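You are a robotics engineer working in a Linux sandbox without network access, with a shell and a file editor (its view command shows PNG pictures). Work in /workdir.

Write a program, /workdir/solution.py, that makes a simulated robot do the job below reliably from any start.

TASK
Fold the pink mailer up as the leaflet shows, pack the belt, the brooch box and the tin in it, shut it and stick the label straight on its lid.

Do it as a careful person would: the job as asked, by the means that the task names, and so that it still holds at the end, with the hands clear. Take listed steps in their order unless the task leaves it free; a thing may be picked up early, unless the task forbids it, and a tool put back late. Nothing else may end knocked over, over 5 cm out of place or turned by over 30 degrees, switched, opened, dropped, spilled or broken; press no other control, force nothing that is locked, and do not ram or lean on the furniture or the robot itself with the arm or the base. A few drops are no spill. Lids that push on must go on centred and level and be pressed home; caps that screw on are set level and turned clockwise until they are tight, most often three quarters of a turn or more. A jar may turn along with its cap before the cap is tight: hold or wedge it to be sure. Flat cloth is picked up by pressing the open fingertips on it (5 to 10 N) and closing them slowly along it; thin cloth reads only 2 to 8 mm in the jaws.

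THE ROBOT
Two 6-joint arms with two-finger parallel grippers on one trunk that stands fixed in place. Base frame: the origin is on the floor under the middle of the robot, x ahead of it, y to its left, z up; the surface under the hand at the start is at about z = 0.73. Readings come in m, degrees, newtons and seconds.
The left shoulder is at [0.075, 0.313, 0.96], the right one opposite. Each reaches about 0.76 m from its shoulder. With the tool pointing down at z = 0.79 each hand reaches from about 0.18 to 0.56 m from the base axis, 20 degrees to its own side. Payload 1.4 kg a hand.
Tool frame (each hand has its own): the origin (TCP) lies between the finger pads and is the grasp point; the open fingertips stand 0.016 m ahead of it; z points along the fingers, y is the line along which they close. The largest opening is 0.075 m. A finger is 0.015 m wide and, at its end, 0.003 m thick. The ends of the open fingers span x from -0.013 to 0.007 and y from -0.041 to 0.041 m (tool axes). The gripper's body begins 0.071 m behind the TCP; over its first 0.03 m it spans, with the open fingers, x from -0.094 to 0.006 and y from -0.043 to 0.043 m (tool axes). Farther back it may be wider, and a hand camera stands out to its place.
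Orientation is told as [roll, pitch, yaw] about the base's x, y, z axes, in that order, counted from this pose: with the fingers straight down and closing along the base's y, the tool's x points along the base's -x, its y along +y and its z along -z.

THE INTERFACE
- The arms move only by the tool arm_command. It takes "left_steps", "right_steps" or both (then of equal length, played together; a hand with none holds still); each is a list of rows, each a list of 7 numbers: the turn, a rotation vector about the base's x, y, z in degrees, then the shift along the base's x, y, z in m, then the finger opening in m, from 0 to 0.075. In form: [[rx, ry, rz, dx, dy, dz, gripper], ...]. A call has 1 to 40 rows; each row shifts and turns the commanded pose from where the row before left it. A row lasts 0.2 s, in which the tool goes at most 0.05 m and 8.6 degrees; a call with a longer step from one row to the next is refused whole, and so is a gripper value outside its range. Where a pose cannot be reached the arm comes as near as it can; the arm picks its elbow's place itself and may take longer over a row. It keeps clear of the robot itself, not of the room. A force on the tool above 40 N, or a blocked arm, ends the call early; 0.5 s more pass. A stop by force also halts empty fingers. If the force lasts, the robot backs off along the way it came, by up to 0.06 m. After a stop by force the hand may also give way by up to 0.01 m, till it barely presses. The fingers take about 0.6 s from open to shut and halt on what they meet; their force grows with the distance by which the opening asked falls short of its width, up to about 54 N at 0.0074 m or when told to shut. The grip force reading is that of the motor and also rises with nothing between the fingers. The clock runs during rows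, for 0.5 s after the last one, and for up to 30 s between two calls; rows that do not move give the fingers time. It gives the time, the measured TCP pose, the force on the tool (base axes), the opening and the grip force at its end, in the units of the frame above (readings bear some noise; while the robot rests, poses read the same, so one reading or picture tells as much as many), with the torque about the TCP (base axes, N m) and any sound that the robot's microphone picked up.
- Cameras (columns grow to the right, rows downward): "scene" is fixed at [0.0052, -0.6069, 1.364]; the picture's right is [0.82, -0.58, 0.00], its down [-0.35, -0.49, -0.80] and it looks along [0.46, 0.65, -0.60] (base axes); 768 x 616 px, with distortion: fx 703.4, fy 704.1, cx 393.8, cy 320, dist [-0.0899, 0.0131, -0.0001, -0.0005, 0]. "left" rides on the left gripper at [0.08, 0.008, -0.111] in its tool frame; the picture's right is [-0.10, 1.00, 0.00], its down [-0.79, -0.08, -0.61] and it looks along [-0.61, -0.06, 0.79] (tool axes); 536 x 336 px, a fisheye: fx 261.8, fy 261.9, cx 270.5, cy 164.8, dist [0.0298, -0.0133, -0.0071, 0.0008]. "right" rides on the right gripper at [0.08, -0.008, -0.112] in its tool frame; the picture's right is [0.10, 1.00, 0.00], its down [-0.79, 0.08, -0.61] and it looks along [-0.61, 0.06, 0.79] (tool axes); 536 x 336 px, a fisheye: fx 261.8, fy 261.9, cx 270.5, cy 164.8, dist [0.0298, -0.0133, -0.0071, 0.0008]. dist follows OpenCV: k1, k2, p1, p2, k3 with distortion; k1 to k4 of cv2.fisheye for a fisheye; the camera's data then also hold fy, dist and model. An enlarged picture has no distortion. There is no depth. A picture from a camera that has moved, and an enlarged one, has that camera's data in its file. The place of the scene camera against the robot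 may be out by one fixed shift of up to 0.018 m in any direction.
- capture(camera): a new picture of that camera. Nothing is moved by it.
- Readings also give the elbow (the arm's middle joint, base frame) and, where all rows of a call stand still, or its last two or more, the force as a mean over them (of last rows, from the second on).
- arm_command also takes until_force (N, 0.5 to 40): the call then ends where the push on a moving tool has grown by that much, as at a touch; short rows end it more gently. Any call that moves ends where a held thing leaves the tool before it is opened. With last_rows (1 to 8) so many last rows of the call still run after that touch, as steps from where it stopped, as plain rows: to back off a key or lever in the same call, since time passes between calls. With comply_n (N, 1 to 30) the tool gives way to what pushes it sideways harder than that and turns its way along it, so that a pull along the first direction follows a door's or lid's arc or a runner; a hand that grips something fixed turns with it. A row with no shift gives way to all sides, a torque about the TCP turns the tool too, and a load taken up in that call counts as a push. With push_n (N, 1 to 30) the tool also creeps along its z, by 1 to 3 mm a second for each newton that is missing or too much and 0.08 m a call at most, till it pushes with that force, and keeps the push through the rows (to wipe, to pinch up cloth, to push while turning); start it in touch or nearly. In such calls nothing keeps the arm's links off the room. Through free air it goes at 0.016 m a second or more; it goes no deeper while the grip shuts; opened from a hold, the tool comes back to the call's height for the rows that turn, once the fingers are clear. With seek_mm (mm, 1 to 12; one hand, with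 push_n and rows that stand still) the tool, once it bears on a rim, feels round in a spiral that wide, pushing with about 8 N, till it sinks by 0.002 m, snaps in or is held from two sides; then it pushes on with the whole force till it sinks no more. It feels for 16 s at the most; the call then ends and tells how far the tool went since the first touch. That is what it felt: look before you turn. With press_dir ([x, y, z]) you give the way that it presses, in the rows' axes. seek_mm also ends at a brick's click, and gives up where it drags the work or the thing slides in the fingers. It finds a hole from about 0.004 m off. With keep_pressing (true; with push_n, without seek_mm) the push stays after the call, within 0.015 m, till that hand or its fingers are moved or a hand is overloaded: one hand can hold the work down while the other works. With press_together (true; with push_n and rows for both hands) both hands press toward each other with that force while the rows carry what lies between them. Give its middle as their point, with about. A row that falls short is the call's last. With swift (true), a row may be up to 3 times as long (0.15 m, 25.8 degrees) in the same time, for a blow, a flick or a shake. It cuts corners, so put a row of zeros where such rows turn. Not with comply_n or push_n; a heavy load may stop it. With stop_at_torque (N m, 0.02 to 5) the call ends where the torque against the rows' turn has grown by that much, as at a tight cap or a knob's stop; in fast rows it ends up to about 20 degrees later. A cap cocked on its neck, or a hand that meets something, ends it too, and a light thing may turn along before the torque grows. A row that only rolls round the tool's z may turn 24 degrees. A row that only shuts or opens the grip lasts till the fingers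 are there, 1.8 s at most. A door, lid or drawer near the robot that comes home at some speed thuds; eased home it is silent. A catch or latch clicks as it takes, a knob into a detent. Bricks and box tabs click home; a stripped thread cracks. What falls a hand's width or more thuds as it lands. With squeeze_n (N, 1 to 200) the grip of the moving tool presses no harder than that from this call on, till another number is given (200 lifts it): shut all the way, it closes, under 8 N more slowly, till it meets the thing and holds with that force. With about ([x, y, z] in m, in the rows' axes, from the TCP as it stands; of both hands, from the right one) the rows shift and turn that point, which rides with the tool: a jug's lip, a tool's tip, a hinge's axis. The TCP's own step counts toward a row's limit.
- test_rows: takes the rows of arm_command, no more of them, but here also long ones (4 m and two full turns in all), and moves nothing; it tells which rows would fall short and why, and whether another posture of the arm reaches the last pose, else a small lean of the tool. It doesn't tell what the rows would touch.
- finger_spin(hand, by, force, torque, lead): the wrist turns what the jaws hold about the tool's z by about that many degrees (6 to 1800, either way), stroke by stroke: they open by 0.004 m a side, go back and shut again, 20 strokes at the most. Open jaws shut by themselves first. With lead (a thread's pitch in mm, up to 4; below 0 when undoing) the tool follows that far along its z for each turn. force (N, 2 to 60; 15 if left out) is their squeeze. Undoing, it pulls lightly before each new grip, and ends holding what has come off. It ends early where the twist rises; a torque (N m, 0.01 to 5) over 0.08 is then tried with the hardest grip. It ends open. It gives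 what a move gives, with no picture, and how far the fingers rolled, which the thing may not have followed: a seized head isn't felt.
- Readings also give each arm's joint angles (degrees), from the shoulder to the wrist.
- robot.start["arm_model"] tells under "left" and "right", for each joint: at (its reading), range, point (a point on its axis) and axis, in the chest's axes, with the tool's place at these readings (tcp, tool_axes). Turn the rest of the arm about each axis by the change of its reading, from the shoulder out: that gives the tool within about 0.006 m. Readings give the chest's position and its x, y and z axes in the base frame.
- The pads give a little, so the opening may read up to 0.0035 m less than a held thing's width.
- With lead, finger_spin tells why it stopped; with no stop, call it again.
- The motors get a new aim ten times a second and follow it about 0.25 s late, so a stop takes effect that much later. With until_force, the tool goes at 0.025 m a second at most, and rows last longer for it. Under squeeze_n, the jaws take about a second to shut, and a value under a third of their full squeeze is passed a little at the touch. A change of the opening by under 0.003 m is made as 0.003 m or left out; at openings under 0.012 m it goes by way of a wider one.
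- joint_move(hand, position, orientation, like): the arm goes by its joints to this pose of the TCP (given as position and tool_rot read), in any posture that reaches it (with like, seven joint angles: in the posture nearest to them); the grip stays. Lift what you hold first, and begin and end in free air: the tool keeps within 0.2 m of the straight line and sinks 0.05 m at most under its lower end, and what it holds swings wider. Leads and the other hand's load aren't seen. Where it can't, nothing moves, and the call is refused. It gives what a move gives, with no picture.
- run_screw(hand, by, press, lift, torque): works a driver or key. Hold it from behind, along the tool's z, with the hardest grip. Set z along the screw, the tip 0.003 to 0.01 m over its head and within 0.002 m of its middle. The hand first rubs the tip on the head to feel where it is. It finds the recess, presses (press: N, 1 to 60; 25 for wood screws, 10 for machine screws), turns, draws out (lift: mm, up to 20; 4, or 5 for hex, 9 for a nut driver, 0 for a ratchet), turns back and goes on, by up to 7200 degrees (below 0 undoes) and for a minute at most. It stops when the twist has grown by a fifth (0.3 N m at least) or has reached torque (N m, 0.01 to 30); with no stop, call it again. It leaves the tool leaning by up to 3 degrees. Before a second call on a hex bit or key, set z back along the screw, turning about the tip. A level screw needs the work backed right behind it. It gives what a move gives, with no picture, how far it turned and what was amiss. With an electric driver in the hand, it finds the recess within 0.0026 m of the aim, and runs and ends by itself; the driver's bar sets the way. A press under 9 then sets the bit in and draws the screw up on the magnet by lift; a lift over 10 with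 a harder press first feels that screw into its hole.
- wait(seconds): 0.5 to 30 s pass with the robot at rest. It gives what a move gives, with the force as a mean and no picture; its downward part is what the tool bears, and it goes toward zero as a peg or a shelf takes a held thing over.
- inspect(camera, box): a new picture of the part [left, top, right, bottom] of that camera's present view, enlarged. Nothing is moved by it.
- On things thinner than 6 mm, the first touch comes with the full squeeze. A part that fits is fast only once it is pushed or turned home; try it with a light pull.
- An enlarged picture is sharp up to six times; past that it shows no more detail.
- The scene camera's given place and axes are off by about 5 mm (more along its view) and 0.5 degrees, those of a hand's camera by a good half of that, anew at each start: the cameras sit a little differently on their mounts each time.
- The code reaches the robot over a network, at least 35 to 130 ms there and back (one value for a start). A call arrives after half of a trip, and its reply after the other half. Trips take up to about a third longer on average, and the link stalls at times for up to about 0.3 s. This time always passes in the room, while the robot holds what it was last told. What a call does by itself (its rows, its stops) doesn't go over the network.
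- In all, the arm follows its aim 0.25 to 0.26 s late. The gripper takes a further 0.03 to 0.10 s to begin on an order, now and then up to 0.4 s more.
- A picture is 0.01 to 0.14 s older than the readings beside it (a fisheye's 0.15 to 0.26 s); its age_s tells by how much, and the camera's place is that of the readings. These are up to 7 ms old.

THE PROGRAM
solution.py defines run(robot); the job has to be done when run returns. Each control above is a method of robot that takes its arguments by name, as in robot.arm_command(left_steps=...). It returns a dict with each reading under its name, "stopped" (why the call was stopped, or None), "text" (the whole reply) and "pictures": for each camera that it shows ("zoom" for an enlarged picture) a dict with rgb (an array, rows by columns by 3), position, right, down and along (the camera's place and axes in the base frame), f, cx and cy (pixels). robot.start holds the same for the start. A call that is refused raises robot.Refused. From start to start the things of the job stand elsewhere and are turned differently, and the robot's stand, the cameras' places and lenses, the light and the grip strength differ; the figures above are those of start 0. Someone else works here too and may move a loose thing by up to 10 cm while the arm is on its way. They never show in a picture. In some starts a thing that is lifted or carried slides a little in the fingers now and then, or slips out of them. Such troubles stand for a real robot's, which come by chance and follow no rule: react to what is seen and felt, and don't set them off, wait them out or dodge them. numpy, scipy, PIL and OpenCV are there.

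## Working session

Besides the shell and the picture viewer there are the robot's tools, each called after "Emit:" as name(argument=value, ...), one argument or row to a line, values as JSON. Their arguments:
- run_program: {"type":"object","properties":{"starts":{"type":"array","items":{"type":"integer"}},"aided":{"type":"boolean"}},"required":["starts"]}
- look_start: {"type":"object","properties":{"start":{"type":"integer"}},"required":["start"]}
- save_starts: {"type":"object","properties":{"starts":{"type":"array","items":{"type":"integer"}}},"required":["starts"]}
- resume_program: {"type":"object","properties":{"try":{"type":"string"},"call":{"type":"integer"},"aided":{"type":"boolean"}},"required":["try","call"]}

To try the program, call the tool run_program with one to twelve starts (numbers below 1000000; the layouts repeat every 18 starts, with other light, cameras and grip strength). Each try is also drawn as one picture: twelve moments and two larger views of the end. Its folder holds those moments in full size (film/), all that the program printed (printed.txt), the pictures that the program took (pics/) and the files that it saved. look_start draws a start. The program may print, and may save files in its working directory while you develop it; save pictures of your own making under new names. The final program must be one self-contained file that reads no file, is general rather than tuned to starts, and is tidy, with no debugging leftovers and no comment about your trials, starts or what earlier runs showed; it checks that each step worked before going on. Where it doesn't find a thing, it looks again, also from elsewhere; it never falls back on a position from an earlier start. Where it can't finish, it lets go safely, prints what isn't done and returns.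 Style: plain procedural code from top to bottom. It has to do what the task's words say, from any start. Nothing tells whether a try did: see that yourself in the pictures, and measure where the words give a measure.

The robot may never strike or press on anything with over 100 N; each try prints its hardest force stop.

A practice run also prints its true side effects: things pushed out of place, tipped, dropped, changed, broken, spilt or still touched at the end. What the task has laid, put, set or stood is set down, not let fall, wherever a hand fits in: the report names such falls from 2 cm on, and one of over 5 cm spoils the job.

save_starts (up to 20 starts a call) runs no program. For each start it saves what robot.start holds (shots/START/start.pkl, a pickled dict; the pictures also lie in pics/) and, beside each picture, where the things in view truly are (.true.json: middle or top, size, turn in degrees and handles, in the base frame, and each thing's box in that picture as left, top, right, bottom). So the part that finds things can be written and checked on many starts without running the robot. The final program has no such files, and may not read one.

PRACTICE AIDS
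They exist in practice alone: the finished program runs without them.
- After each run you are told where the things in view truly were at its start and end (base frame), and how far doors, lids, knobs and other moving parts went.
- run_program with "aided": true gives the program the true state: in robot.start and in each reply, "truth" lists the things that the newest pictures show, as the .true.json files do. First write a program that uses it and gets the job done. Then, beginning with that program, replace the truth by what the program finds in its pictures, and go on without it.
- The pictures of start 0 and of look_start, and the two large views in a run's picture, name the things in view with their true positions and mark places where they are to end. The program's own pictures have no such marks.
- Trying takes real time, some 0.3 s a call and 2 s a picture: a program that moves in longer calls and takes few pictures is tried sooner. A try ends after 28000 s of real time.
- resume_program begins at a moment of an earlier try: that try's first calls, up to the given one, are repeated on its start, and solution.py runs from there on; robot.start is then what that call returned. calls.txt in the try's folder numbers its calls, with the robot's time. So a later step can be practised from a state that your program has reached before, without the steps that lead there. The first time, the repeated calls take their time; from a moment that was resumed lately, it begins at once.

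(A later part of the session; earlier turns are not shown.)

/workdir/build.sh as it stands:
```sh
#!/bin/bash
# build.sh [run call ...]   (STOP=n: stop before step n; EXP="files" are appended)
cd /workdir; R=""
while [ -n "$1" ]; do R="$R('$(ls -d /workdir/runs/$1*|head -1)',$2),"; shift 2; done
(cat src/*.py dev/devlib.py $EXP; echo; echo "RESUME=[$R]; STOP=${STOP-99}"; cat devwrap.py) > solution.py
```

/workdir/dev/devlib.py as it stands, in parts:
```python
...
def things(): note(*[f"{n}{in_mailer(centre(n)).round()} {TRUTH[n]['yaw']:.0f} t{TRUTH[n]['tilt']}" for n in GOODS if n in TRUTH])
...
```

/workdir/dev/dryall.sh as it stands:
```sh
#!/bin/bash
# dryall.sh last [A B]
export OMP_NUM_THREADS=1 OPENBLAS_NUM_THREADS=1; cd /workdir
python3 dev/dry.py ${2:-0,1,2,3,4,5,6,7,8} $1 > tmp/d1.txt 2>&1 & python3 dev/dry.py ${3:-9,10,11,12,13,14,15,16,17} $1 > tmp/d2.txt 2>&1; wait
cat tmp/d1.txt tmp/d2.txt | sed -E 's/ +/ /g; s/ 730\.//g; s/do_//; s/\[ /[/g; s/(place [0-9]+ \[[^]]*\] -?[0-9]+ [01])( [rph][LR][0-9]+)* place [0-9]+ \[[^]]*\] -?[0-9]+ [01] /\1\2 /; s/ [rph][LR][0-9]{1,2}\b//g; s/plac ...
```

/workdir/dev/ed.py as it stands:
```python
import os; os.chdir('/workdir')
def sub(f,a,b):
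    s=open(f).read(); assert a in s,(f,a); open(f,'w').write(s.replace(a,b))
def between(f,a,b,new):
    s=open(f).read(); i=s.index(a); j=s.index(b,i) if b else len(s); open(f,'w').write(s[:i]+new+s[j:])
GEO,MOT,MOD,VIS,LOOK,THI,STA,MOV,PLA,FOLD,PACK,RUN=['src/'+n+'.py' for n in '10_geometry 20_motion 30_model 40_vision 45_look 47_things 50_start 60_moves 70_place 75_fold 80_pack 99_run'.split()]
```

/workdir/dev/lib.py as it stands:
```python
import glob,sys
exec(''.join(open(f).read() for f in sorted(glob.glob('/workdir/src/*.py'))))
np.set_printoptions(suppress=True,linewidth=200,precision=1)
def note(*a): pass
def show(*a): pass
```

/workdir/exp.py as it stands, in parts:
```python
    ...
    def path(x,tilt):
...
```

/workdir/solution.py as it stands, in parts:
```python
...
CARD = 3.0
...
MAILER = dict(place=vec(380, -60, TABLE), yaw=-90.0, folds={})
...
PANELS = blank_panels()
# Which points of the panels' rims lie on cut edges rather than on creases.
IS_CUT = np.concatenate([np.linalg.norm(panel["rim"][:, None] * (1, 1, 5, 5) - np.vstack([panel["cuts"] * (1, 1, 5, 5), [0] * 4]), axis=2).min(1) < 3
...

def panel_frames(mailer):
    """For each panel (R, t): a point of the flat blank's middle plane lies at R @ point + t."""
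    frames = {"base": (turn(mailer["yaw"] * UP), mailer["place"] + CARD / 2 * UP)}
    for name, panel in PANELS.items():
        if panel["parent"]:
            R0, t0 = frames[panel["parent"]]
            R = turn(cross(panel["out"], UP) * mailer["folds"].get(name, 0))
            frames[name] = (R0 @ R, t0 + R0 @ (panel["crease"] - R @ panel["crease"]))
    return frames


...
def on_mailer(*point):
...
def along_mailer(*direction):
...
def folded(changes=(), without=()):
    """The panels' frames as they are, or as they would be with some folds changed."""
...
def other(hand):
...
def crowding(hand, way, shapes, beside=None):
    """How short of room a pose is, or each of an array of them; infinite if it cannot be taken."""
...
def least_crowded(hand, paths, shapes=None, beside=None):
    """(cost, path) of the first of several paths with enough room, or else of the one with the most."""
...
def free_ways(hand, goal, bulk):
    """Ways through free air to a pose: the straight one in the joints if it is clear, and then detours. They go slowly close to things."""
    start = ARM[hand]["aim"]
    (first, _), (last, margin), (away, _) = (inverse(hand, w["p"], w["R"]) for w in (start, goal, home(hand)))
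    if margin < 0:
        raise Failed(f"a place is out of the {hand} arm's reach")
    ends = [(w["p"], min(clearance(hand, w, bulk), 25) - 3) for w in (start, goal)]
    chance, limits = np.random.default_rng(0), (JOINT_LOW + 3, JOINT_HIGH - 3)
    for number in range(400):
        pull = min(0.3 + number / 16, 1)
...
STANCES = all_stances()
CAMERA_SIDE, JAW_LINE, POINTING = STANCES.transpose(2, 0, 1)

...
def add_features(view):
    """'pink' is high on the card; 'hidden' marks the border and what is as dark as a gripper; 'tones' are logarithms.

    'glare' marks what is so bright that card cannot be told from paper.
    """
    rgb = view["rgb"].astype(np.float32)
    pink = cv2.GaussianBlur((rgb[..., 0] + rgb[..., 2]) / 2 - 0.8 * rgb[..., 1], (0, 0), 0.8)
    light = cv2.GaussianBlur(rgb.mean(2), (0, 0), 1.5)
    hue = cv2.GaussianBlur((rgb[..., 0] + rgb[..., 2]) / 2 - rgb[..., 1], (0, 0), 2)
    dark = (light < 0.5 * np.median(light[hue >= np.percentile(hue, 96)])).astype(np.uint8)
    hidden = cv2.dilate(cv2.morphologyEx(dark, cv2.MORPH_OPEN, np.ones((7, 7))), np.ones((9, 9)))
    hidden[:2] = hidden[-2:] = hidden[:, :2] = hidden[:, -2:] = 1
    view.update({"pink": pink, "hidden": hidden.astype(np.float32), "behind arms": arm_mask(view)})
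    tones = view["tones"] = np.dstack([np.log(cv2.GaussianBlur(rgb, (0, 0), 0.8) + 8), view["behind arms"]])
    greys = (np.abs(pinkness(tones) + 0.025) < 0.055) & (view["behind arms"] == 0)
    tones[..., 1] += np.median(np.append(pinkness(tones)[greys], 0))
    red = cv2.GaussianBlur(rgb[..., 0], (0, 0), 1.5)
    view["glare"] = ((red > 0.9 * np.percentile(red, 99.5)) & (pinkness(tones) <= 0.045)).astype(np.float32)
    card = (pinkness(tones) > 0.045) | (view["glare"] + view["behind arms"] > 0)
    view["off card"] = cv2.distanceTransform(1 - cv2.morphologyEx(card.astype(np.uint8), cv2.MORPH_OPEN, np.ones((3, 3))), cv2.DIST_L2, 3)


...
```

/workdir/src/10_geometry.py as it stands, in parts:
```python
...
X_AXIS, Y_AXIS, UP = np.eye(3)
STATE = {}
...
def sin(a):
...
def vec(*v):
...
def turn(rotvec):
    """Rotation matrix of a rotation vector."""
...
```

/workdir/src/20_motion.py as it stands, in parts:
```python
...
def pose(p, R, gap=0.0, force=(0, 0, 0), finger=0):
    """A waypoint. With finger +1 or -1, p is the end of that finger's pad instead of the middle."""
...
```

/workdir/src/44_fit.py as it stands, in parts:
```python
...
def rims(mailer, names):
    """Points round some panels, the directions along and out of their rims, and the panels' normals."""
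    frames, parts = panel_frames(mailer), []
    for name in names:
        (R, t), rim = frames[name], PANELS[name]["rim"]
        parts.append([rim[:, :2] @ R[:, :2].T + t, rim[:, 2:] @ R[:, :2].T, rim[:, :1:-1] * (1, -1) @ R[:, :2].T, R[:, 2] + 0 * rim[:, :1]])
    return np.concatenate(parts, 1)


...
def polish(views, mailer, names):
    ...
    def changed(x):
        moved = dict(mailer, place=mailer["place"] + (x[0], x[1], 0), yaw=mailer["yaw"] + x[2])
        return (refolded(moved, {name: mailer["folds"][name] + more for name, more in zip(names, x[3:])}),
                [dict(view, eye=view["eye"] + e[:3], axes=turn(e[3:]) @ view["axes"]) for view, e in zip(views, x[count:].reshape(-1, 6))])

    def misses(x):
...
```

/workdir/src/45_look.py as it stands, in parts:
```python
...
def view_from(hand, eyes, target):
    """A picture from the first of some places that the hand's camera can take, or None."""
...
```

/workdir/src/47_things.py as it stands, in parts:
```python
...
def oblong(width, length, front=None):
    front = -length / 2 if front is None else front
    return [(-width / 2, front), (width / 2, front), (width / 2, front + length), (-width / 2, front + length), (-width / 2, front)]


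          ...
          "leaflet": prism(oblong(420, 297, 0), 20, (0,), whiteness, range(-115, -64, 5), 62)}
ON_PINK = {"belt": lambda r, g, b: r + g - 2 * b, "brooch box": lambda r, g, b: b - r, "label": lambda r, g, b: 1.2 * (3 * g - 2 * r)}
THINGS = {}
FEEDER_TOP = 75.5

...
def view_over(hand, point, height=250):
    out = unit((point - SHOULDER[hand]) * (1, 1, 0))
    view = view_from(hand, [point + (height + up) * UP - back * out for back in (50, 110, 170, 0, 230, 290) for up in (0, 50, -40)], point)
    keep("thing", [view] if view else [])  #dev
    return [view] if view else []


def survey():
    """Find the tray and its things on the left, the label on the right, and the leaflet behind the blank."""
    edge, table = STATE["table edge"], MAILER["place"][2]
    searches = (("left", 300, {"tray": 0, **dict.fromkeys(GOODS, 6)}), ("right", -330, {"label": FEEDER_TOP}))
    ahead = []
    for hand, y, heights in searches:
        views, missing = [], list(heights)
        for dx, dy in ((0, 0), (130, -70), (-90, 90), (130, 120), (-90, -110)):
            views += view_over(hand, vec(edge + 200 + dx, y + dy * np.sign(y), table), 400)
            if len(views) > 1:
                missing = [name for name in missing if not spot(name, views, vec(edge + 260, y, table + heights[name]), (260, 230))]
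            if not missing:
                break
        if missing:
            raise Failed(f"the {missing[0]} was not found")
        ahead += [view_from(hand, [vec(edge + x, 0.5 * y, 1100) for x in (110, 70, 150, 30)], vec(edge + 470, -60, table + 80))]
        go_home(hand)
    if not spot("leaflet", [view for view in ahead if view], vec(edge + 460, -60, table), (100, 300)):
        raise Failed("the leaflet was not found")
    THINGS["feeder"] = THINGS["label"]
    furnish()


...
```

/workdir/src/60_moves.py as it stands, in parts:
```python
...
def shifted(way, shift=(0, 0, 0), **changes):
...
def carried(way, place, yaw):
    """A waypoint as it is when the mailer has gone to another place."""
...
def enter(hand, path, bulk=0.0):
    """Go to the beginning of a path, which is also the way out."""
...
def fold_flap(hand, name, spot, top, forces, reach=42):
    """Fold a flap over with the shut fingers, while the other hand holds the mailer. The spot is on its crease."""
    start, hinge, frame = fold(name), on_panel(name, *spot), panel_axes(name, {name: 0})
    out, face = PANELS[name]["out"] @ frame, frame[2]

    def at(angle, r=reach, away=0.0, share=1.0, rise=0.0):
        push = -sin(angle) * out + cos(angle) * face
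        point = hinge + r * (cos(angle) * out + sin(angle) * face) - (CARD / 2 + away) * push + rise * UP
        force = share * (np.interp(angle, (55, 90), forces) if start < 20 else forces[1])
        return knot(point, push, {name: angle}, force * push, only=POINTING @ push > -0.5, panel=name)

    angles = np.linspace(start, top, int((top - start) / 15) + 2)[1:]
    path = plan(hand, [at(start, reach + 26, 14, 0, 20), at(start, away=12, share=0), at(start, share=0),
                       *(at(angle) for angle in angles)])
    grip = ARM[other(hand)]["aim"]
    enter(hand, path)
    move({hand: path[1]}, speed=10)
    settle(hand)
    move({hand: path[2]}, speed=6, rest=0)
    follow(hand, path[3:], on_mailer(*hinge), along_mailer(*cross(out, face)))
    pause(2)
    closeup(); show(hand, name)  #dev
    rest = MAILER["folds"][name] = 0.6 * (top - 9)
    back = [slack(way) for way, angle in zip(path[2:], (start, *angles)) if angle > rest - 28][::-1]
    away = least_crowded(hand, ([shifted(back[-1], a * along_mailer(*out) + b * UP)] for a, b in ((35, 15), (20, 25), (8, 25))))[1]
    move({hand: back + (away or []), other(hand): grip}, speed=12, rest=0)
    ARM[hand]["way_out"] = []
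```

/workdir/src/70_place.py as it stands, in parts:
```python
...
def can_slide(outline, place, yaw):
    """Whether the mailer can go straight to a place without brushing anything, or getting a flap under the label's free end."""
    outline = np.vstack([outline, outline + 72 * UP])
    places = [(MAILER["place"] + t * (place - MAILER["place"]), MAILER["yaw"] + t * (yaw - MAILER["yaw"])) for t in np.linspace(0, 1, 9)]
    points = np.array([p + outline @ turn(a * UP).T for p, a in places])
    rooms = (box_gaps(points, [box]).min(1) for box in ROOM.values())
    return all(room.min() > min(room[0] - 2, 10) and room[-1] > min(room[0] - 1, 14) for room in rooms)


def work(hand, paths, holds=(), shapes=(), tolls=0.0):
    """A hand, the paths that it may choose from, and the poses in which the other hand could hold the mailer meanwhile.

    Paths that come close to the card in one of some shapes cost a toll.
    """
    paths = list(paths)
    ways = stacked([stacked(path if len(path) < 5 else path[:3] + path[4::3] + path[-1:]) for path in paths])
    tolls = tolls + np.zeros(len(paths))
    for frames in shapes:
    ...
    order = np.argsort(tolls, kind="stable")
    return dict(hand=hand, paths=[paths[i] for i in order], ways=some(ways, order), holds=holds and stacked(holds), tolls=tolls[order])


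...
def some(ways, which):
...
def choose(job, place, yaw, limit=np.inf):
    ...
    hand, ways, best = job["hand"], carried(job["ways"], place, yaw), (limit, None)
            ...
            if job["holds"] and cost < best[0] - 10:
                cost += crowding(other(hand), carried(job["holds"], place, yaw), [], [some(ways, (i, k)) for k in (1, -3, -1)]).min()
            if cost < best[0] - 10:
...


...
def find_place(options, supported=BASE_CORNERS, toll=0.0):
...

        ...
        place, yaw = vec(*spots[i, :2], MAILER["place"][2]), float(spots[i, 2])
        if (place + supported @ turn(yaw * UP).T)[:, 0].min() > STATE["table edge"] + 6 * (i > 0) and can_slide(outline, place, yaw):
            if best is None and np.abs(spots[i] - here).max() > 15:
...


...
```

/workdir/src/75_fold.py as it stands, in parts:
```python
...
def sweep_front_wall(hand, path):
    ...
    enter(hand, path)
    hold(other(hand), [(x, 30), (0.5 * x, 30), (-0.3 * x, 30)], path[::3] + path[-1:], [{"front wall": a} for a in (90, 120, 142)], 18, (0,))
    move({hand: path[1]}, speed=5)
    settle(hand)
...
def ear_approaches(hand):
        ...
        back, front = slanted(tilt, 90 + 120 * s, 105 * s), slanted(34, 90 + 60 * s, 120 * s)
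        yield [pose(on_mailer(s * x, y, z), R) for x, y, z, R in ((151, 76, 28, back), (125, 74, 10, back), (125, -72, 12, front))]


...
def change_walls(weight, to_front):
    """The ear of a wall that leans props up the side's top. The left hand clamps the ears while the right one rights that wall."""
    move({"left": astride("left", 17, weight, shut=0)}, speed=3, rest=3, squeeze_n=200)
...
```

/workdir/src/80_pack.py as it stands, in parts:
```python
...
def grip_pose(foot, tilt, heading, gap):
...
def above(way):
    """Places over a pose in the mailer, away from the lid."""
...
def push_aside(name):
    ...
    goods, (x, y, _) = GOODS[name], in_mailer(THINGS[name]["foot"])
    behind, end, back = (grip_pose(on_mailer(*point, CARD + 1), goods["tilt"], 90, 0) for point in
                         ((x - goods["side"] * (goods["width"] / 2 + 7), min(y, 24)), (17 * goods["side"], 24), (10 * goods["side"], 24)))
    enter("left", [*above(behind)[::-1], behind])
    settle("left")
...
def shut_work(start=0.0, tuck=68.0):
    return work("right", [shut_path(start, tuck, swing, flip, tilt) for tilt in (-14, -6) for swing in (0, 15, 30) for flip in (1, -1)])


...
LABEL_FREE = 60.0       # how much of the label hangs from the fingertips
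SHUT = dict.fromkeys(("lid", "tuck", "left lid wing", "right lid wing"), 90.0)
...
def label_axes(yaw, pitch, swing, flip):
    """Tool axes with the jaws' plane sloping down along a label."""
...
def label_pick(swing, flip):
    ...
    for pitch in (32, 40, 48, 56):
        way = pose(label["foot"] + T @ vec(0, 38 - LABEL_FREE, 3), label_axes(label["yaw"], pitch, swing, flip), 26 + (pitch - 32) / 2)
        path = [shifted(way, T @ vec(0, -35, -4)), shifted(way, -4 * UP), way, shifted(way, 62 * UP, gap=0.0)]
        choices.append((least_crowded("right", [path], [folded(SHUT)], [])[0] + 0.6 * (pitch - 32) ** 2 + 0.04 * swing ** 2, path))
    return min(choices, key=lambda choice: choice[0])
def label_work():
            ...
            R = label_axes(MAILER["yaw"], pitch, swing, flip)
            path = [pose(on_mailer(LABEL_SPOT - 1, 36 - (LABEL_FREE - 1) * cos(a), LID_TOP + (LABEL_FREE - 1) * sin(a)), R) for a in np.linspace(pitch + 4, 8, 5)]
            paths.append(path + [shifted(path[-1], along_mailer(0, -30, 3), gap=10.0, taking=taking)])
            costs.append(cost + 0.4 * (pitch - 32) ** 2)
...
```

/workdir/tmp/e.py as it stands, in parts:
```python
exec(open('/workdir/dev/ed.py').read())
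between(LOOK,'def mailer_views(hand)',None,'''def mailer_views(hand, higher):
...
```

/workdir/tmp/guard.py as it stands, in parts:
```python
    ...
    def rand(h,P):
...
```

```bash
cd /workdir && python3 - <<'E'
exec(open('/workdir/dev/ed.py').read()); FIT='src/44_fit.py'
between(MOD,'# Which points of the panels','def panel_frames','''

def is_cut(panel):
    """Which points of a panel's rim lie on cut edges rather than on creases."""
    apart = (panel["rim"][:, None] - np.vstack([panel["cuts"], [0] * 4])) * (1, 1, 5, 5)
    return np.linalg.norm(apart, axis=2).min(1) < 3


IS_CUT = np.concatenate([is_cut(panel) for panel in PANELS.values()])


''')
sub(MOD,'''    """Ways through free air to a pose: the straight one in the joints if it is clear, and then detours. They go slowly close to things."""''',
'''    """Ways through free air to a pose: the straight one in the joints, then detours. They go slowly close to things."""''')
sub(VIS,'''    view["off card"] = cv2.distanceTransform(1 - cv2.morphologyEx(card.astype(np.uint8), cv2.MORPH_OPEN, np.ones((3, 3))), cv2.DIST_L2, 3)''',
'''    card = cv2.morphologyEx(card.astype(np.uint8), cv2.MORPH_OPEN, np.ones((3, 3)))
    view["off card"] = cv2.distanceTransform(1 - card, cv2.DIST_L2, 3)''')
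sub(FIT,'''rim[:, 2:] @ R[:, :2].T, rim[:, :1:-1] * (1, -1) @ R[:, :2].T, R[:, 2] + 0''','''rim[:, 2:] @ R[:, :2].T,
                      rim[:, :1:-1] * (1, -1) @ R[:, :2].T, R[:, 2] + 0''')
sub(FIT,'''axes=turn(e[3:]) @ view["axes"]) for view, e in zip''','''axes=turn(e[3:]) @ view["axes"])
                 for view, e in zip''')
sub(THI,'''    return [(-width / 2, front), (width / 2, front), (width / 2, front + length), (-width / 2, front + length), (-width / 2, front)]''',
'''    half, back = width / 2, front + length
    return [(-half, front), (half, front), (half, back), (-half, back), (-half, front)]''')
sub(THI,'''2 * b, "brooch box": lambda r, g, b: b - r, "label"''','''2 * b,
           "brooch box": lambda r, g, b: b - r,
           "label"''')
sub(THI,'''    view = view_from(hand, [point + (height + up) * UP - back * out for back in (50, 110, 170, 0, 230, 290) for up in (0, 50, -40)], point)''',
'''    eyes = [point + (height + up) * UP - back * out for back in (50, 110, 170, 0, 230, 290) for up in (0, 50, -40)]
    view = view_from(hand, eyes, point)''')
sub(THI,'''[name for name in missing if not spot''','''[name for name in missing
                           if not spot''')
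sub(MOV,'''    away = least_crowded(hand, ([shifted(back[-1], a * along_mailer(*out) + b * UP)] for a, b in ((35, 15), (20, 25), (8, 25))))[1]''',
'''    steps = (a * along_mailer(*out) + b * UP for a, b in ((35, 15), (20, 25), (8, 25)))
    away = least_crowded(hand, ([shifted(back[-1], step)] for step in steps))[1]''')
sub(PLA,'''(yaw - MAILER["yaw"])) for t in np.linspace(0, 1, 9)]''','''(yaw - MAILER["yaw"]))
              for t in np.linspace(0, 1, 9)]''')
sub(PLA,'''ways=some(ways, order), holds=''','''ways=some(ways, order),
                holds=''')
sub(PLA,'''                cost += crowding(other(hand), carried(job["holds"], place, yaw), [], [some(ways, (i, k)) for k in (1, -3, -1)]).min()''',
'''                beside = [some(ways, (i, k)) for k in (1, -3, -1)]
                cost += crowding(other(hand), carried(job["holds"], place, yaw), [], beside).min()''')
sub(PLA,'''        if (place + supported @ turn(yaw * UP).T)[:, 0].min() > STATE["table edge"] + 6 * (i > 0) and can_slide''',
'''        on_table = (place + supported @ turn(yaw * UP).T)[:, 0].min() > STATE["table edge"] + 6 * (i > 0)
        if on_table and can_slide''')
sub(FOLD,'''path[::3] + path[-1:], [{"front wall": a}''','''path[::3] + path[-1:],
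         [{"front wall": a}''')
sub(FOLD,'''        yield [pose(on_mailer(s * x, y, z), R) for x, y, z, R in''','''        yield [pose(on_mailer(s * x, y, z), R)
               for x, y, z, R in''')
sub(FOLD,'''"""The ear of a wall that leans props up the side's top. The left hand clamps the ears while the right one rights that wall."""''',
'''"""A leaning wall's ear props up the side's top. The left hand clamps the ears while the right one rights that wall."""''')
between(PACK,'''    behind, end, back = (grip_pose''','''    enter("left", [*above(behind)''','''    side = goods["side"]
    points = ((x - side * (goods["width"] / 2 + 7), min(y, 24)), (17 * side, 24), (10 * side, 24))
    behind, end, back = (grip_pose(on_mailer(*point, CARD + 1), goods["tilt"], 90, 0) for point in points)
''')
sub(PACK,'''flip, tilt) for tilt in (-14, -6) for swing''','''flip, tilt)
                          for tilt in (-14, -6) for swing''')
sub(PACK,'''        way = pose(label["foot"] + T @ vec(0, 38 - LABEL_FREE, 3), label_axes(label["yaw"], pitch, swing, flip), 26 + (pitch - 32) / 2)''',
'''        R = label_axes(label["yaw"], pitch, swing, flip)
        way = pose(label["foot"] + T @ vec(0, 38 - LABEL_FREE, 3), R, 26 + (pitch - 32) / 2)''')
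sub(PACK,'''        choices.append((least_crowded("right", [path], [folded(SHUT)], [])[0] + 0.6 * (pitch - 32) ** 2 + 0.04 * swing ** 2, path))''',
'''        cost = least_crowded("right", [path], [folded(SHUT)], [])[0]
        choices.append((cost + 0.6 * (pitch - 32) ** 2 + 0.04 * swing ** 2, path))''')
sub(PACK,'''* sin(a)), R) for a in np.linspace(pitch + 4, 8, 5)]''','''* sin(a)), R)
                    for a in np.linspace(pitch + 4, 8, 5)]''')
E
cat > dev/lint.py <<'E'
import ast,sys,builtins,re
s=open(sys.argv[1]).read(); t=ast.parse(s)
loads={n.id for n in ast.walk(t) if isinstance(n,ast.Name) and isinstance(n.ctx,ast.Load)}
top=[]
for n in t.body:
    if isinstance(n,(ast.FunctionDef,ast.ClassDef)): top.append(n.name)
    elif isinstance(n,(ast.Import,ast.ImportFrom)): top+=[a.asname or a.name for a in n.names]
    else: top+=[m.id for m in ast.walk(n) if isinstance(m,ast.Name) and isinstance(m.ctx,ast.Store) and any(m in ast.walk(x) for x in getattr(n,'targets',[]))]
print('unused top',[n for n in top if n not in loads]); print('twice',{n for n in top if top.count(n)>1})
for f in t.body:
    st={m.id for m in ast.walk(f) if isinstance(m,ast.Name) and isinstance(m.ctx,ast.Store)}|{a.arg for a in ast.walk(f) if isinstance(a,ast.arg)}|{m.name for m in ast.walk(f) if isinstance(m,(ast.FunctionDef,ast.ExceptHandler)) and m is not f}
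    ld={m.id for m in ast.walk(f) if isinstance(m,ast.Name) and isinstance(m.ctx,ast.Load)}
    if isinstance(f,ast.FunctionDef) and st-ld-{'_',None}: print('unused local',f.name,st-ld-{'_',None})
    und=ld-st-set(top)-set(dir(builtins))
    if und: print('UNDEFINED',getattr(f,'name',f.lineno),und)
print('blank runs',len(re.findall(r'\n\n\n\n',s)),'long',sum(len(l)>130 for l in s.splitlines()),'trailing',len(re.findall(r' \n',s)))
E
./final.sh tmp/final.py; python3 dev/lint.py tmp/final.py; python3 - <<'E'
import numpy as np,sys
a={};b={}
exec(open('/workdir/tmp/final.py').read(),a)
import glob
exec(''.join(open(f).read() for f in sorted(glob.glob('/workdir/old/src_102/*.py'))),b)
print((a['IS_CUT']==b['IS_CUT']).all(), all(np.allclose(a['SHAPES'][k]['points'],b['SHAPES'][k]['points']) for k in a['SHAPES']))
E
```

```text
unused top ['CAMERA_SIDE', 'run']
twice set()
unused local play {'step'}
unused local fit_place {'score'}
unused local whiteness {'r'}
blank runs 0 long 0 trailing 0
True True
```

```bash
cd /workdir && python3 - <<'E'
exec(open('/workdir/dev/ed.py').read())
sub(MOD,'CAMERA_SIDE, JAW_LINE, POINTING = STANCES.transpose(2, 0, 1)','JAW_LINE, POINTING = STANCES[..., 1], STANCES[..., 2]')
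E
grep -n CAMERA_SIDE dev/*.py | head -3; ./build.sh; timeout 280 dev/dryall.sh 99 3 17 | cut -c1-900; ./final.sh && python3 dev/lint.py solution.py
```

```text
unused top ['run']
twice set()
unused local play {'step'}
unused local fit_place {'score'}
unused local whiteness {'r'}
blank runs 0 long 0 trailing 0
```

```bash
cd /workdir && cut -c1-300 tmp/d1.txt tmp/d2.txt; ps aux | grep dry.py | head -5
```

```text
layout 3 (342, -30, -108)
   do_front_wall place 104 [342. -30. 730.] -108 1 place 57 [342. -30. 730.] -108 1 hR1 (61s)
   do_back_wall place 25 [342.   0. 730.] -90 0 hR245 hR16 (55s)
layout 17 (442, -47, -81)
   do_front_wall place 74 [442. -47. 730.] -81 0 place 74 [442. -47. 730.] -81 0 hL5 (33s)
   do_back_wall place 26 [374. -15. 730.] -90 0 hR229 hR0 (45s)
   do_right_ears place 15 [374.  60. 730.] -90 0 pR150 pR159 (161s)
agent     5236  0.0  0.0   4320  2652 ?        S    08:12   0:00 grep dry.py
```

```bash
cd /workdir && uptime; ps aux --sort=-%cpu | head -6 | cut -c1-200; free -g | head -2; export OMP_NUM_THREADS=1 OPENBLAS_NUM_THREADS=1; time python3 -c "
import numpy as np
a=np.random.rand(300,300)
for i in range(300): a@a
s=0
for i in range(5000000): s+=i"; time python3 -c "
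import numpy as np
for i in range(300): a=np.ones((1000,1000,3))"
```

```text
 08:12:47 up  1:49,  0 users,  load average: 1.80, 1.57, 1.67
USER       PID %CPU %MEM    VSZ   RSS TTY      STAT START   TIME COMMAND
agent     5253 50.0  0.1   7112  4208 ?        R    08:12   0:00 ps aux --sort=-%cpu
root         1  1.5  0.2  61816 11136 ?        S<Ll 06:22   1:39 /process_api --firecracker-init --addr 0.0.0.0:2024 --max-ws-buffer-size 32768 --block-local-connections --log-vsock-port 5002 --contro
root      4077  0.6  0.0      0     0 ?        I    06:48   0:33 [kdamond.0]
root        43  0.2  0.0      0     0 ?        SN   06:22   0:14 [khugepaged]
               total        used        free      shared  buff/cache   available
Mem:               3           0           3           0           0           3
real	0m4.197s
user	0m1.930s
sys	0m0.143s

real	0m1.866s
user	0m1.124s
sys	0m0.549s
```

Emit:
run_program(
  starts=[1007,1008,1009,1010,1011,1012,1013,1014,1015,1016,1017,1018],
  aided=false,
)

```text
start 1007: the program ran to its end; ended at 2171 s after 1655 calls; force stops 0; side effects: none; picture: runs/103_start1007/film.png
truly, at the start (base frame, m): pink mailer middle [0.442, -0.047, 0.731], turned -81.0 degrees; belt middle [0.737, 0.32, 0.744], turned 81.0 degrees; pink mailer inside top [0.446, -0.047, 0.733], turned -81.0 degrees; brooch box middle [0.658, 0.333, 0.744], turned 85.0 degrees; tin middle [0.579, 0.346, 0.744], turned 81.0 degrees; label middle [0.542, -0.24, 0.805], turned -121.0 degrees; pink mailer right inner wall middle [0.47, -0.232, 0.731], turned to 0.0 degrees (shut 90.0, open 0.0); label feeder middle [0.58, -0.263, 0.767], turned -121.0 degrees; pink mailer right wall top middle [0.465, -0.199, 0.731], turned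 to 0.0 degrees (shut 90.0, open 0.0); pink mailer right front ear middle [0.376, -0.167, 0.731], turned to -0.0 degrees (shut 90.0, open 0.0); pink mailer right outer wall middle [0.46, -0.165, 0.731], turned to -0.0 degrees (shut 90.0, open 0.0); yellow t-shirt middle [0.685, -0.525, 0.736], its own corners (two of the hem, then the upper outer ends) [[0.519, -0.649, 0.732], [0.851, -0.649, 0.732], [0.754, -0.546, 0.735], [0.616, -0.541, 0.735]], the middle of its top edge [0.685, -0.625, 0.736], 51% lying open; pink mailer right back ear middle [0.541, -0.143, 0.731], turned to 0.0 degrees (shut 90.0, open 0.0)
truly, at the end (base frame, m): label middle [0.385, -0.024, 0.792], turned -92.0 degrees; pink mailer right wall top middle [0.381, -0.083, 0.793], turned to 88.9 degrees (shut 90.0, open 0.0); pink mailer left wall top middle [0.389, 0.088, 0.793], turned to 87.3 degrees (shut 90.0, open 0.0); pink mailer right outer wall middle [0.381, -0.086, 0.762], turned to 89.5 degrees (shut 90.0, open 0.0); pink mailer left outer wall middle [0.389, 0.091, 0.762], turned to 89.5 degrees (shut 90.0, open 0.0); pink mailer right inner wall middle [0.381, -0.079, 0.763], turned to 90.4 degrees (shut 90.0, open 0.0); pink mailer right lid wing middle [0.383, -0.075, 0.768], turned to 89.0 degrees (shut 90.0, open 0.0); pink mailer left inner wall middle [0.389, 0.084, 0.763], turned to 92.0 degrees (shut 90.0, open 0.0); pink mailer left lid wing middle [0.39, 0.079, 0.768], turned to 91.1 degrees (shut 90.0, open 0.0); label feeder middle [0.58, -0.263, 0.767], turned -121.0 degrees; pink mailer front wall middle [0.331, 0.005, 0.762], turned to 89.3 degrees (shut 90.0, open 0.0); pink mailer lid middle [0.385, 0.003, 0.79], turned to 91.4 degrees (shut 90.0, open 0.0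)
truly, parts that move: pink mailer right inner wall turns from 90 (shut) to 0 (open) degrees: 0 at the start, -0.1 to 104.7 on the way, 90.4 at the end; pink mailer right wall top turns from 90 (shut) to 0 (open) degrees: 0 at the start, -0.4 to 98.4 on the way, 88.9 at the end; pink mailer right front ear turns from 90 (shut) to 0 (open) degrees: -0 at the start, -10.2 to 159.9 on the way, 89.5 at the end; pink mailer right outer wall turns from 90 (shut) to 0 (open) degrees: -0 at the start, -0.1 to 90.4 on the way, 89.5 at the end; pink mailer right back ear turns from 90 (shut) to 0 (open) degrees: 0 at the start, -10.9 to 151.2 on the way, 89.5 at the end; pink mailer left inner wall turns from 90 (shut) to 0 (open) degrees: 0 at the start, 0 to 107.9 on the way, 92 at the end; pink mailer left wall top turns from 90 (shut) to 0 (open) degrees: 0 at the start, 0 to 91.2 on the way, 87.3 at the end; pink mailer left front ear turns from 90 (shut) to 0 (open) degrees: -0 at the start, -10.2 to 160 on the way, 89.5 at the end
The mailer is folded, packed, shut and labelled.

start 1008: the program ran to its end; ended at 2177 s after 1645 calls; force stops 0; side effects: none; picture: runs/103_start1008/film.png
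truly, at the start (base frame, m): pink mailer middle [0.393, -0.079, 0.731], turned -114.0 degrees; belt middle [0.543, 0.235, 0.744], turned 26.0 degrees; pink mailer inside top [0.397, -0.081, 0.733], turned -114.0 degrees; brooch box middle [0.507, 0.307, 0.744], turned 30.0 degrees; tin middle [0.472, 0.378, 0.744], turned 26.0 degrees; label middle [0.451, -0.351, 0.805], turned -120.0 degrees; pink mailer front wall middle [0.317, -0.045, 0.731], turned to 0.0 degrees (shut 90.0, open 0.0); pink mailer right front ear middle [0.273, -0.144, 0.731], turned to -0.0 degrees (shut 90.0, open 0.0); pink mailer right outer wall middle [0.345, -0.188, 0.731], turned to -0.0 degrees (shut 90.0, open 0.0); pink mailer right wall top middle [0.331, -0.219, 0.731], turned to 0.0 degrees (shut 90.0, open 0.0); pink mailer back wall middle [0.471, -0.114, 0.731], turned to -0.0 degrees (shut 90.0, open 0.0); pink mailer left front ear middle [0.362, 0.054, 0.731], turned to -0.0 degrees (shut 90.0, open 0.0); pink mailer right inner wall middle [0.318, -0.249, 0.731], turned to 0.0 degrees (shut 90.0, open 0.0); pink mailer right back ear middle [0.425, -0.212, 0.731], turned to 0.0 degrees (shut 90.0, open 0.0); pink mailer left outer wall middle [0.442, 0.03, 0.731], turned to -0.0 degrees (shut 90.0, open 0.0); pink mailer left wall top middle [0.456, 0.06, 0.731], turned to 0.0 degrees (shut 90.0, open 0.0)
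truly, at the end (base frame, m): label middle [0.368, -0.034, 0.792], turned -90.0 degrees; label feeder middle [0.49, -0.374, 0.767], turned -120.0 degrees; pink mailer right wall top middle [0.366, -0.09, 0.793], turned to 90.2 degrees (shut 90.0, open 0.0); pink mailer right outer wall middle [0.366, -0.093, 0.762], turned to 89.5 degrees (shut 90.0, open 0.0); pink mailer right inner wall middle [0.366, -0.086, 0.763], turned to 89.1 degrees (shut 90.0, open 0.0); order tray middle [0.507, 0.307, 0.736], turned 26.0 degrees; pink mailer left wall top middle [0.367, 0.081, 0.793], turned to 87.4 degrees (shut 90.0, open 0.0); pink mailer left outer wall middle [0.367, 0.084, 0.762], turned to 89.5 degrees (shut 90.0, open 0.0); pink mailer left inner wall middle [0.367, 0.077, 0.763], turned to 91.9 degrees (shut 90.0, open 0.0); pink mailer left lid wing middle [0.368, 0.073, 0.768], turned to 89.0 degrees (shut 90.0, open 0.0); pink mailer lid middle [0.367, -0.004, 0.79], turned to 91.4 degrees (shut 90.0, open 0.0); pink mailer front wall middle [0.312, -0.004, 0.762], turned to 89.4 degrees (shut 90.0, open 0.0); yellow t-shirt middle [0.585, -0.575, 0.736], its own corners (two of the hem, then the upper outer ends) [[0.419, -0.699, 0.732], [0.751, -0.699, 0.732], [0.654, -0.596, 0.735], [0.516, -0.591, 0.735]], the middle of its top edge [0.585, -0.675, 0.736], 51% lying open; pink mailer back wall middle [0.42, -0.005, 0.762], turned to 91.1 degrees (shut 90.0, open 0.0)
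truly, parts that move: pink mailer front wall turns from 90 (shut) to 0 (open) degrees: 0 at the start, 0 to 137.6 on the way, 89.4 at the end; pink mailer right front ear turns from 90 (shut) to 0 (open) degrees: -0 at the start, -5.7 to 160.6 on the way, 89.5 at the end; pink mailer right outer wall turns from 90 (shut) to 0 (open) degrees: -0 at the start, -0 to 90.4 on the way, 89.5 at the end; pink mailer right wall top turns from 90 (shut) to 0 (open) degrees: 0 at the start, -0.2 to 98.3 on the way, 90.2 at the end; pink mailer back wall turns from 90 (shut) to 0 (open) degrees: -0 at the start, -0.1 to 139.7 on the way, 91.1 at the end; pink mailer left front ear turns from 90 (shut) to 0 (open) degrees: -0 at the start, -5.7 to 160.8 on the way, 89.5 at the end; pink mailer right inner wall turns from 90 (shut) to 0 (open) degrees: 0 at the start, 0 to 108.8 on the way, 89.1 at the end; pink mailer right back ear turns from 90 (shut) to 0 (open) degrees: 0 at the start, -13.3 to 157.7 on the way, 89.5 at the end
The mailer is folded, packed, shut and labelled.

start 1009: the program ran to its end; ended at 2141 s after 1727 calls; force stops 1, the hardest at 40 N; side effects: none; picture: runs/103_start1009/film.png
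truly, at the start (base frame, m): pink mailer middle [0.47, -0.051, 0.731], turned -54.0 degrees; belt middle [0.566, 0.288, 0.744], turned 66.0 degrees; pink mailer inside top [0.473, -0.048, 0.733], turned -54.0 degrees; brooch box middle [0.492, 0.32, 0.744], turned 70.0 degrees; tin middle [0.419, 0.352, 0.744], turned 66.0 degrees; label middle [0.54, -0.382, 0.805], turned -89.0 degrees; order tray middle [0.492, 0.32, 0.736], turned 66.0 degrees; label feeder middle [0.585, -0.381, 0.767], turned -89.0 degrees; pink mailer right front ear middle [0.467, -0.187, 0.731], turned to -0.0 degrees (shut 90.0, open 0.0); pink mailer front wall middle [0.402, -0.1, 0.731], turned to 0.0 degrees (shut 90.0, open 0.0)
truly, at the end (base frame, m): pink mailer middle [0.385, -0.024, 0.731], turned -103.0 degrees; label middle [0.381, -0.049, 0.792], turned -104.0 degrees; order tray middle [0.492, 0.32, 0.736], turned 66.0 degrees; pink mailer right wall top middle [0.366, -0.107, 0.793], turned to 90.0 degrees (shut 90.0, open 0.0); pink mailer right outer wall middle [0.365, -0.111, 0.762], turned to 89.5 degrees (shut 90.0, open 0.0); pink mailer right inner wall middle [0.367, -0.104, 0.763], turned to 89.3 degrees (shut 90.0, open 0.0); pink mailer left wall top middle [0.405, 0.059, 0.793], turned to 87.7 degrees (shut 90.0, open 0.0); label feeder middle [0.585, -0.38, 0.767], turned -89.0 degrees; pink mailer left outer wall middle [0.406, 0.062, 0.762], turned to 89.5 degrees (shut 90.0, open 0.0); pink mailer left inner wall middle [0.404, 0.055, 0.763], turned to 91.6 degrees (shut 90.0, open 0.0); pink mailer left lid wing middle [0.404, 0.05, 0.768], turned to 90.6 degrees (shut 90.0, open 0.0); pink mailer lid middle [0.386, -0.024, 0.79], turned to 91.3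 degrees (shut 90.0, open 0.0); pink mailer front wall middle [0.332, -0.012, 0.762], turned to 89.2 degrees (shut 90.0, open 0.0); pink mailer tuck flap middle [0.335, -0.013, 0.761], turned to 88.3 degrees (shut 90.0, open 0.0); pink mailer back wall middle [0.437, -0.037, 0.762], turned to 91.2 degrees (shut 90.0, open 0.0)
truly, parts that move: pink mailer right front ear turns from 90 (shut) to 0 (open) degrees: -0 at the start, -11.7 to 161.2 on the way, 89.5 at the end; pink mailer front wall turns from 90 (shut) to 0 (open) degrees: 0 at the start, 0 to 140.5 on the way, 89.2 at the end; pink mailer left inner wall turns from 90 (shut) to 0 (open) degrees: 0 at the start, 0 to 110.4 on the way, 91.6 at the end; pink mailer left wall top turns from 90 (shut) to 0 (open) degrees: 0 at the start, -0.1 to 90.1 on the way, 87.7 at the end; pink mailer left outer wall turns from 90 (shut) to 0 (open) degrees: -0 at the start, -0 to 90.6 on the way, 89.5 at the end; pink mailer left back ear turns from 90 (shut) to 0 (open) degrees: 0 at the start, -12 to 158.8 on the way, 89.5 at the end; pink mailer right wall top turns from 90 (shut) to 0 (open) degrees: 0 at the start, -0.4 to 98.2 on the way, 90 at the end; pink mailer right outer wall turns from 90 (shut) to 0 (open) degrees: -0 at the start, -0 to 90.4 on the way, 89.5 at the end
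The mailer is folded, packed, shut and labelled.

start 1010: the program ran to its end; ended at 1881 s after 1202 calls; force stops 0; side effects: none; picture: runs/103_start1010/film.png
truly, at the start (base frame, m): pink mailer middle [0.272, 0.052, 0.731], turned -105.0 degrees; belt middle [0.188, 0.49, 0.744], turned -145.0 degrees; pink mailer inside top [0.276, 0.051, 0.733], turned -105.0 degrees; brooch box middle [0.234, 0.425, 0.744], turned -141.0 degrees; tin middle [0.28, 0.36, 0.744], turned -145.0 degrees; label middle [0.34, -0.265, 0.805], turned -69.0 degrees; label feeder middle [0.382, -0.249, 0.767], turned -69.0 degrees; order tray middle [0.234, 0.425, 0.736], turned -145.0 degrees; yellow t-shirt middle [0.485, -0.475, 0.736], its own corners (two of the hem, then the upper outer ends) [[0.319, -0.599, 0.732], [0.651, -0.599, 0.732], [0.554, -0.496, 0.735], [0.416, -0.491, 0.735]], the middle of its top edge [0.485, -0.575, 0.736], 51% lying open; pink mailer left inner wall middle [0.322, 0.231, 0.731], turned to 0.0 degrees (shut 90.0, open 0.0); pink mailer left wall top middle [0.313, 0.199, 0.731], turned to 0.0 degrees (shut 90.0, open 0.0); pink mailer left front ear middle [0.221, 0.179, 0.731], turned to -0.0 degrees (shut 90.0, open 0.0); pink mailer left outer wall middle [0.304, 0.167, 0.731], turned to -0.0 degrees (shut 90.0, open 0.0); pink mailer right lid wing middle [0.408, -0.088, 0.731], turned to 0.0 degrees (shut 90.0, open 0.0); pink mailer left back ear middle [0.381, 0.135, 0.731], turned to 0.0 degrees (shut 90.0, open 0.0); pink mailer right inner wall middle [0.223, -0.128, 0.731], turned to 0.0 degrees (shut 90.0, open 0.0)
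truly, at the end (base frame, m): pink mailer middle [0.377, 0.004, 0.731], turned -75.0 degrees; belt middle [0.188, 0.49, 0.744], turned -145.0 degrees; pink mailer inside top [0.381, 0.005, 0.733], turned -75.0 degrees; brooch box middle [0.234, 0.425, 0.744], turned -141.0 degrees; tin middle [0.28, 0.36, 0.744], turned -145.0 degrees; label middle [0.34, -0.265, 0.805], turned -69.0 degrees; order tray middle [0.234, 0.425, 0.736], turned -145.0 degrees; label feeder middle [0.382, -0.249, 0.767], turned -69.0 degrees; pink mailer left lid wing middle [0.402, 0.113, 0.845], turned to 0.0 degrees (shut 90.0, open 0.0); yellow t-shirt middle [0.485, -0.475, 0.736], its own corners (two of the hem, then the upper outer ends) [[0.319, -0.599, 0.732], [0.651, -0.599, 0.732], [0.554, -0.496, 0.735], [0.416, -0.491, 0.735]], the middle of its top edge [0.485, -0.575, 0.736], 51% lying open; pink mailer left wall top middle [0.355, 0.086, 0.793], turned to 88.3 degrees (shut 90.0, open 0.0); pink mailer left outer wall middle [0.354, 0.089, 0.762], turned to 89.5 degrees (shut 90.0, open 0.0); pink mailer left inner wall middle [0.356, 0.082, 0.763], turned to 91.0 degrees (shut 90.0, open 0.0); pink mailer right wall top middle [0.4, -0.079, 0.793], turned to 89.7 degrees (shut 90.0, open 0.0); pink mailer right lid wing middle [0.454, -0.078, 0.845], turned to 0.2 degrees (shut 90.0, open 0.0); pink mailer right outer wall middle [0.401, -0.082, 0.762], turned to 89.5 degrees (shut 90.0, open 0.0)
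truly, parts that move: pink mailer left inner wall turns from 90 (shut) to 0 (open) degrees: 0 at the start, 0 to 109.8 on the way, 91 at the end; pink mailer left wall top turns from 90 (shut) to 0 (open) degrees: 0 at the start, -0.2 to 92.3 on the way, 88.3 at the end; pink mailer left front ear turns from 90 (shut) to 0 (open) degrees: -0 at the start, -17.6 to 158.4 on the way, 89.5 at the end; pink mailer left outer wall turns from 90 (shut) to 0 (open) degrees: -0 at the start, -0.5 to 90.7 on the way, 89.5 at the end; pink mailer right lid wing turns from 90 (shut) to 0 (open) degrees: 0 at the start, 0 to 1.2 on the way, 0.2 at the end; pink mailer left back ear turns from 90 (shut) to 0 (open) degrees: 0 at the start, -12.5 to 149.8 on the way, 89.5 at the end; pink mailer right inner wall turns from 90 (shut) to 0 (open) degrees: 0 at the start, -0.1 to 109.2 on the way, 89.7 at the end; pink mailer right wall top turns from 90 (shut) to 0 (open) degrees: 0 at the start, -0.1 to 98.2 on the way, 89.7 at the end
Trouble: there is no room for the left hand to work
Trouble: there is no room for the left hand to work
Trouble: there is no room for the left hand to work
Trouble: there is no room for the left hand to work
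Trouble: there is no room for the left hand to work
Trouble: there is no room for the left hand to work
Trouble: it did not work in several tries
Giving up: the belt is not in the mailer
Not done: packing the belt, the brooch box and the tin; folding the tuck flap and the lid's left wing; folding the lid's right wing; shutting the lid; sticking the label on

start 1011: the program ran to its end; ended at 2587 s after 2003 calls; force stops 1, the hardest at 40 N; side effects: none; picture: runs/103_start1011/film.png
truly, at the start (base frame, m): pink mailer middle [0.342, -0.03, 0.731], turned -108.0 degrees; belt middle [0.349, 0.296, 0.744], turned -5.0 degrees; pink mailer inside top [0.346, -0.031, 0.733], turned -108.0 degrees; brooch box middle [0.355, 0.376, 0.744], turned -1.0 degrees; tin middle [0.362, 0.456, 0.744], turned -5.0 degrees; label middle [0.427, -0.259, 0.805], turned -116.0 degrees; pink mailer front wall middle [0.262, -0.004, 0.731], turned to 0.0 degrees (shut 90.0, open 0.0); pink mailer right front ear middle [0.229, -0.107, 0.731], turned to -0.0 degrees (shut 90.0, open 0.0); pink mailer right outer wall middle [0.305, -0.143, 0.731], turned to -0.0 degrees (shut 90.0, open 0.0); pink mailer left inner wall middle [0.401, 0.147, 0.731], turned to 0.0 degrees (shut 90.0, open 0.0); pink mailer right wall top middle [0.294, -0.175, 0.731], turned to 0.0 degrees (shut 90.0, open 0.0); pink mailer left front ear middle [0.298, 0.099, 0.731], turned to -0.0 degrees (shut 90.0, open 0.0); order tray middle [0.355, 0.376, 0.736], turned -5.0 degrees; pink mailer back wall middle [0.423, -0.057, 0.731], turned to -0.0 degrees (shut 90.0, open 0.0); pink mailer left wall top middle [0.39, 0.115, 0.731], turned to 0.0 degrees (shut 90.0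, open 0.0); pink mailer left outer wall middle [0.38, 0.083, 0.731], turned to -0.0 degrees (shut 90.0, open 0.0)
truly, at the end (base frame, m): label middle [0.398, -0.035, 0.792], turned -92.0 degrees; order tray middle [0.356, 0.376, 0.736], turned -5.0 degrees; label feeder middle [0.468, -0.278, 0.767], turned -116.0 degrees; pink mailer right wall top middle [0.395, -0.101, 0.793], turned to 88.9 degrees (shut 90.0, open 0.0); pink mailer right outer wall middle [0.395, -0.105, 0.762], turned to 89.5 degrees (shut 90.0, open 0.0); pink mailer left wall top middle [0.401, 0.069, 0.793], turned to 89.2 degrees (shut 90.0, open 0.0); pink mailer right inner wall middle [0.395, -0.098, 0.763], turned to 90.5 degrees (shut 90.0, open 0.0); pink mailer left outer wall middle [0.401, 0.072, 0.762], turned to 89.5 degrees (shut 90.0, open 0.0); pink mailer left inner wall middle [0.401, 0.065, 0.763], turned to 90.1 degrees (shut 90.0, open 0.0); pink mailer left lid wing middle [0.402, 0.06, 0.768], turned to 90.6 degrees (shut 90.0, open 0.0); yellow t-shirt middle [0.585, -0.525, 0.736], its own corners (two of the hem, then the upper outer ends) [[0.419, -0.649, 0.732], [0.751, -0.649, 0.732], [0.654, -0.546, 0.735], [0.516, -0.541, 0.735]], the middle of its top edge [0.585, -0.625, 0.736], 51% lying open; pink mailer front wall middle [0.344, -0.014, 0.762], turned to 89.2 degrees (shut 90.0, open 0.0); pink mailer tuck flap middle [0.347, -0.014, 0.761], turned to 88.2 degrees (shut 90.0, open 0.0); pink mailer lid middle [0.398, -0.016, 0.79], turned to 91.3 degrees (shut 90.0, open 0.0)
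truly, parts that move: pink mailer front wall turns from 90 (shut) to 0 (open) degrees: 0 at the start, 0 to 141.1 on the way, 89.2 at the end; pink mailer right front ear turns from 90 (shut) to 0 (open) degrees: -0 at the start, -12.9 to 161.3 on the way, 89.5 at the end; pink mailer right outer wall turns from 90 (shut) to 0 (open) degrees: -0 at the start, -0.4 to 90.4 on the way, 89.5 at the end; pink mailer left inner wall turns from 90 (shut) to 0 (open) degrees: 0 at the start, 0 to 106.5 on the way, 90.1 at the end; pink mailer right wall top turns from 90 (shut) to 0 (open) degrees: 0 at the start, -0.4 to 98.6 on the way, 88.9 at the end; pink mailer left front ear turns from 90 (shut) to 0 (open) degrees: -0 at the start, -12.9 to 161 on the way, 89.5 at the end; pink mailer back wall turns from 90 (shut) to 0 (open) degrees: -0 at the start, -0 to 141.2 on the way, 91.2 at the end; pink mailer left wall top turns from 90 (shut) to 0 (open) degrees: 0 at the start, -0.1 to 93.6 on the way, 89.2 at the end
The mailer is folded, packed, shut and labelled.

start 1012: the program ran to its end; ended at 2321 s after 1788 calls; force stops 0; side effects: none; picture: runs/103_start1012/film.png
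truly, at the start (base frame, m): pink mailer middle [0.344, -0.044, 0.731], turned -98.0 degrees; belt middle [0.441, 0.3, 0.744], turned -43.0 degrees; pink mailer inside top [0.348, -0.044, 0.733], turned -98.0 degrees; brooch box middle [0.495, 0.359, 0.744], turned -39.0 degrees; tin middle [0.55, 0.417, 0.744], turned -43.0 degrees; label middle [0.395, -0.343, 0.805], turned -86.0 degrees; pink mailer front wall middle [0.261, -0.033, 0.731], turned to 0.0 degrees (shut 90.0, open 0.0); pink mailer right front ear middle [0.247, -0.14, 0.731], turned to -0.0 degrees (shut 90.0, open 0.0); pink mailer left front ear middle [0.277, 0.075, 0.731], turned to -0.0 degrees (shut 90.0, open 0.0); pink mailer right outer wall middle [0.328, -0.162, 0.731], turned to -0.0 degrees (shut 90.0, open 0.0); pink mailer left outer wall middle [0.36, 0.074, 0.731], turned to -0.0 degrees (shut 90.0, open 0.0); pink mailer back wall middle [0.428, -0.055, 0.731], turned to -0.0 degrees (shut 90.0, open 0.0); pink mailer right wall top middle [0.324, -0.195, 0.731], turned to 0.0 degrees (shut 90.0, open 0.0); pink mailer left wall top middle [0.365, 0.108, 0.731], turned to 0.0 degrees (shut 90.0, open 0.0); pink mailer right back ear middle [0.412, -0.163, 0.731], turned to 0.0 degrees (shut 90.0, open 0.0); pink mailer right inner wall middle [0.319, -0.228, 0.731], turned to 0.0 degrees (shut 90.0, open 0.0)
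truly, at the end (base frame, m): label middle [0.376, -0.024, 0.792], turned -77.0 degrees; label feeder middle [0.44, -0.34, 0.767], turned -86.0 degrees; order tray middle [0.495, 0.359, 0.736], turned -43.0 degrees; pink mailer left wall top middle [0.351, 0.083, 0.793], turned to 88.8 degrees (shut 90.0, open 0.0); pink mailer right wall top middle [0.39, -0.083, 0.793], turned to 90.2 degrees (shut 90.0, open 0.0); pink mailer left outer wall middle [0.35, 0.086, 0.762], turned to 89.5 degrees (shut 90.0, open 0.0); pink mailer left inner wall middle [0.352, 0.079, 0.763], turned to 90.5 degrees (shut 90.0, open 0.0); pink mailer left lid wing middle [0.354, 0.075, 0.768], turned to 91.2 degrees (shut 90.0, open 0.0); pink mailer right outer wall middle [0.391, -0.086, 0.762], turned to 89.5 degrees (shut 90.0, open 0.0); pink mailer right inner wall middle [0.389, -0.079, 0.763], turned to 89.1 degrees (shut 90.0, open 0.0); pink mailer right lid wing middle [0.389, -0.075, 0.768], turned to 89.9 degrees (shut 90.0, open 0.0); pink mailer front wall middle [0.318, -0.012, 0.762], turned to 89.3 degrees (shut 90.0, open 0.0); yellow t-shirt middle [0.585, -0.525, 0.736], its own corners (two of the hem, then the upper outer ends) [[0.419, -0.649, 0.732], [0.751, -0.649, 0.732], [0.654, -0.546, 0.735], [0.516, -0.541, 0.735]], the middle of its top edge [0.585, -0.625, 0.736], 51% lying open; pink mailer lid middle [0.371, 0.0, 0.79], turned to 91.4 degrees (shut 90.0, open 0.0)
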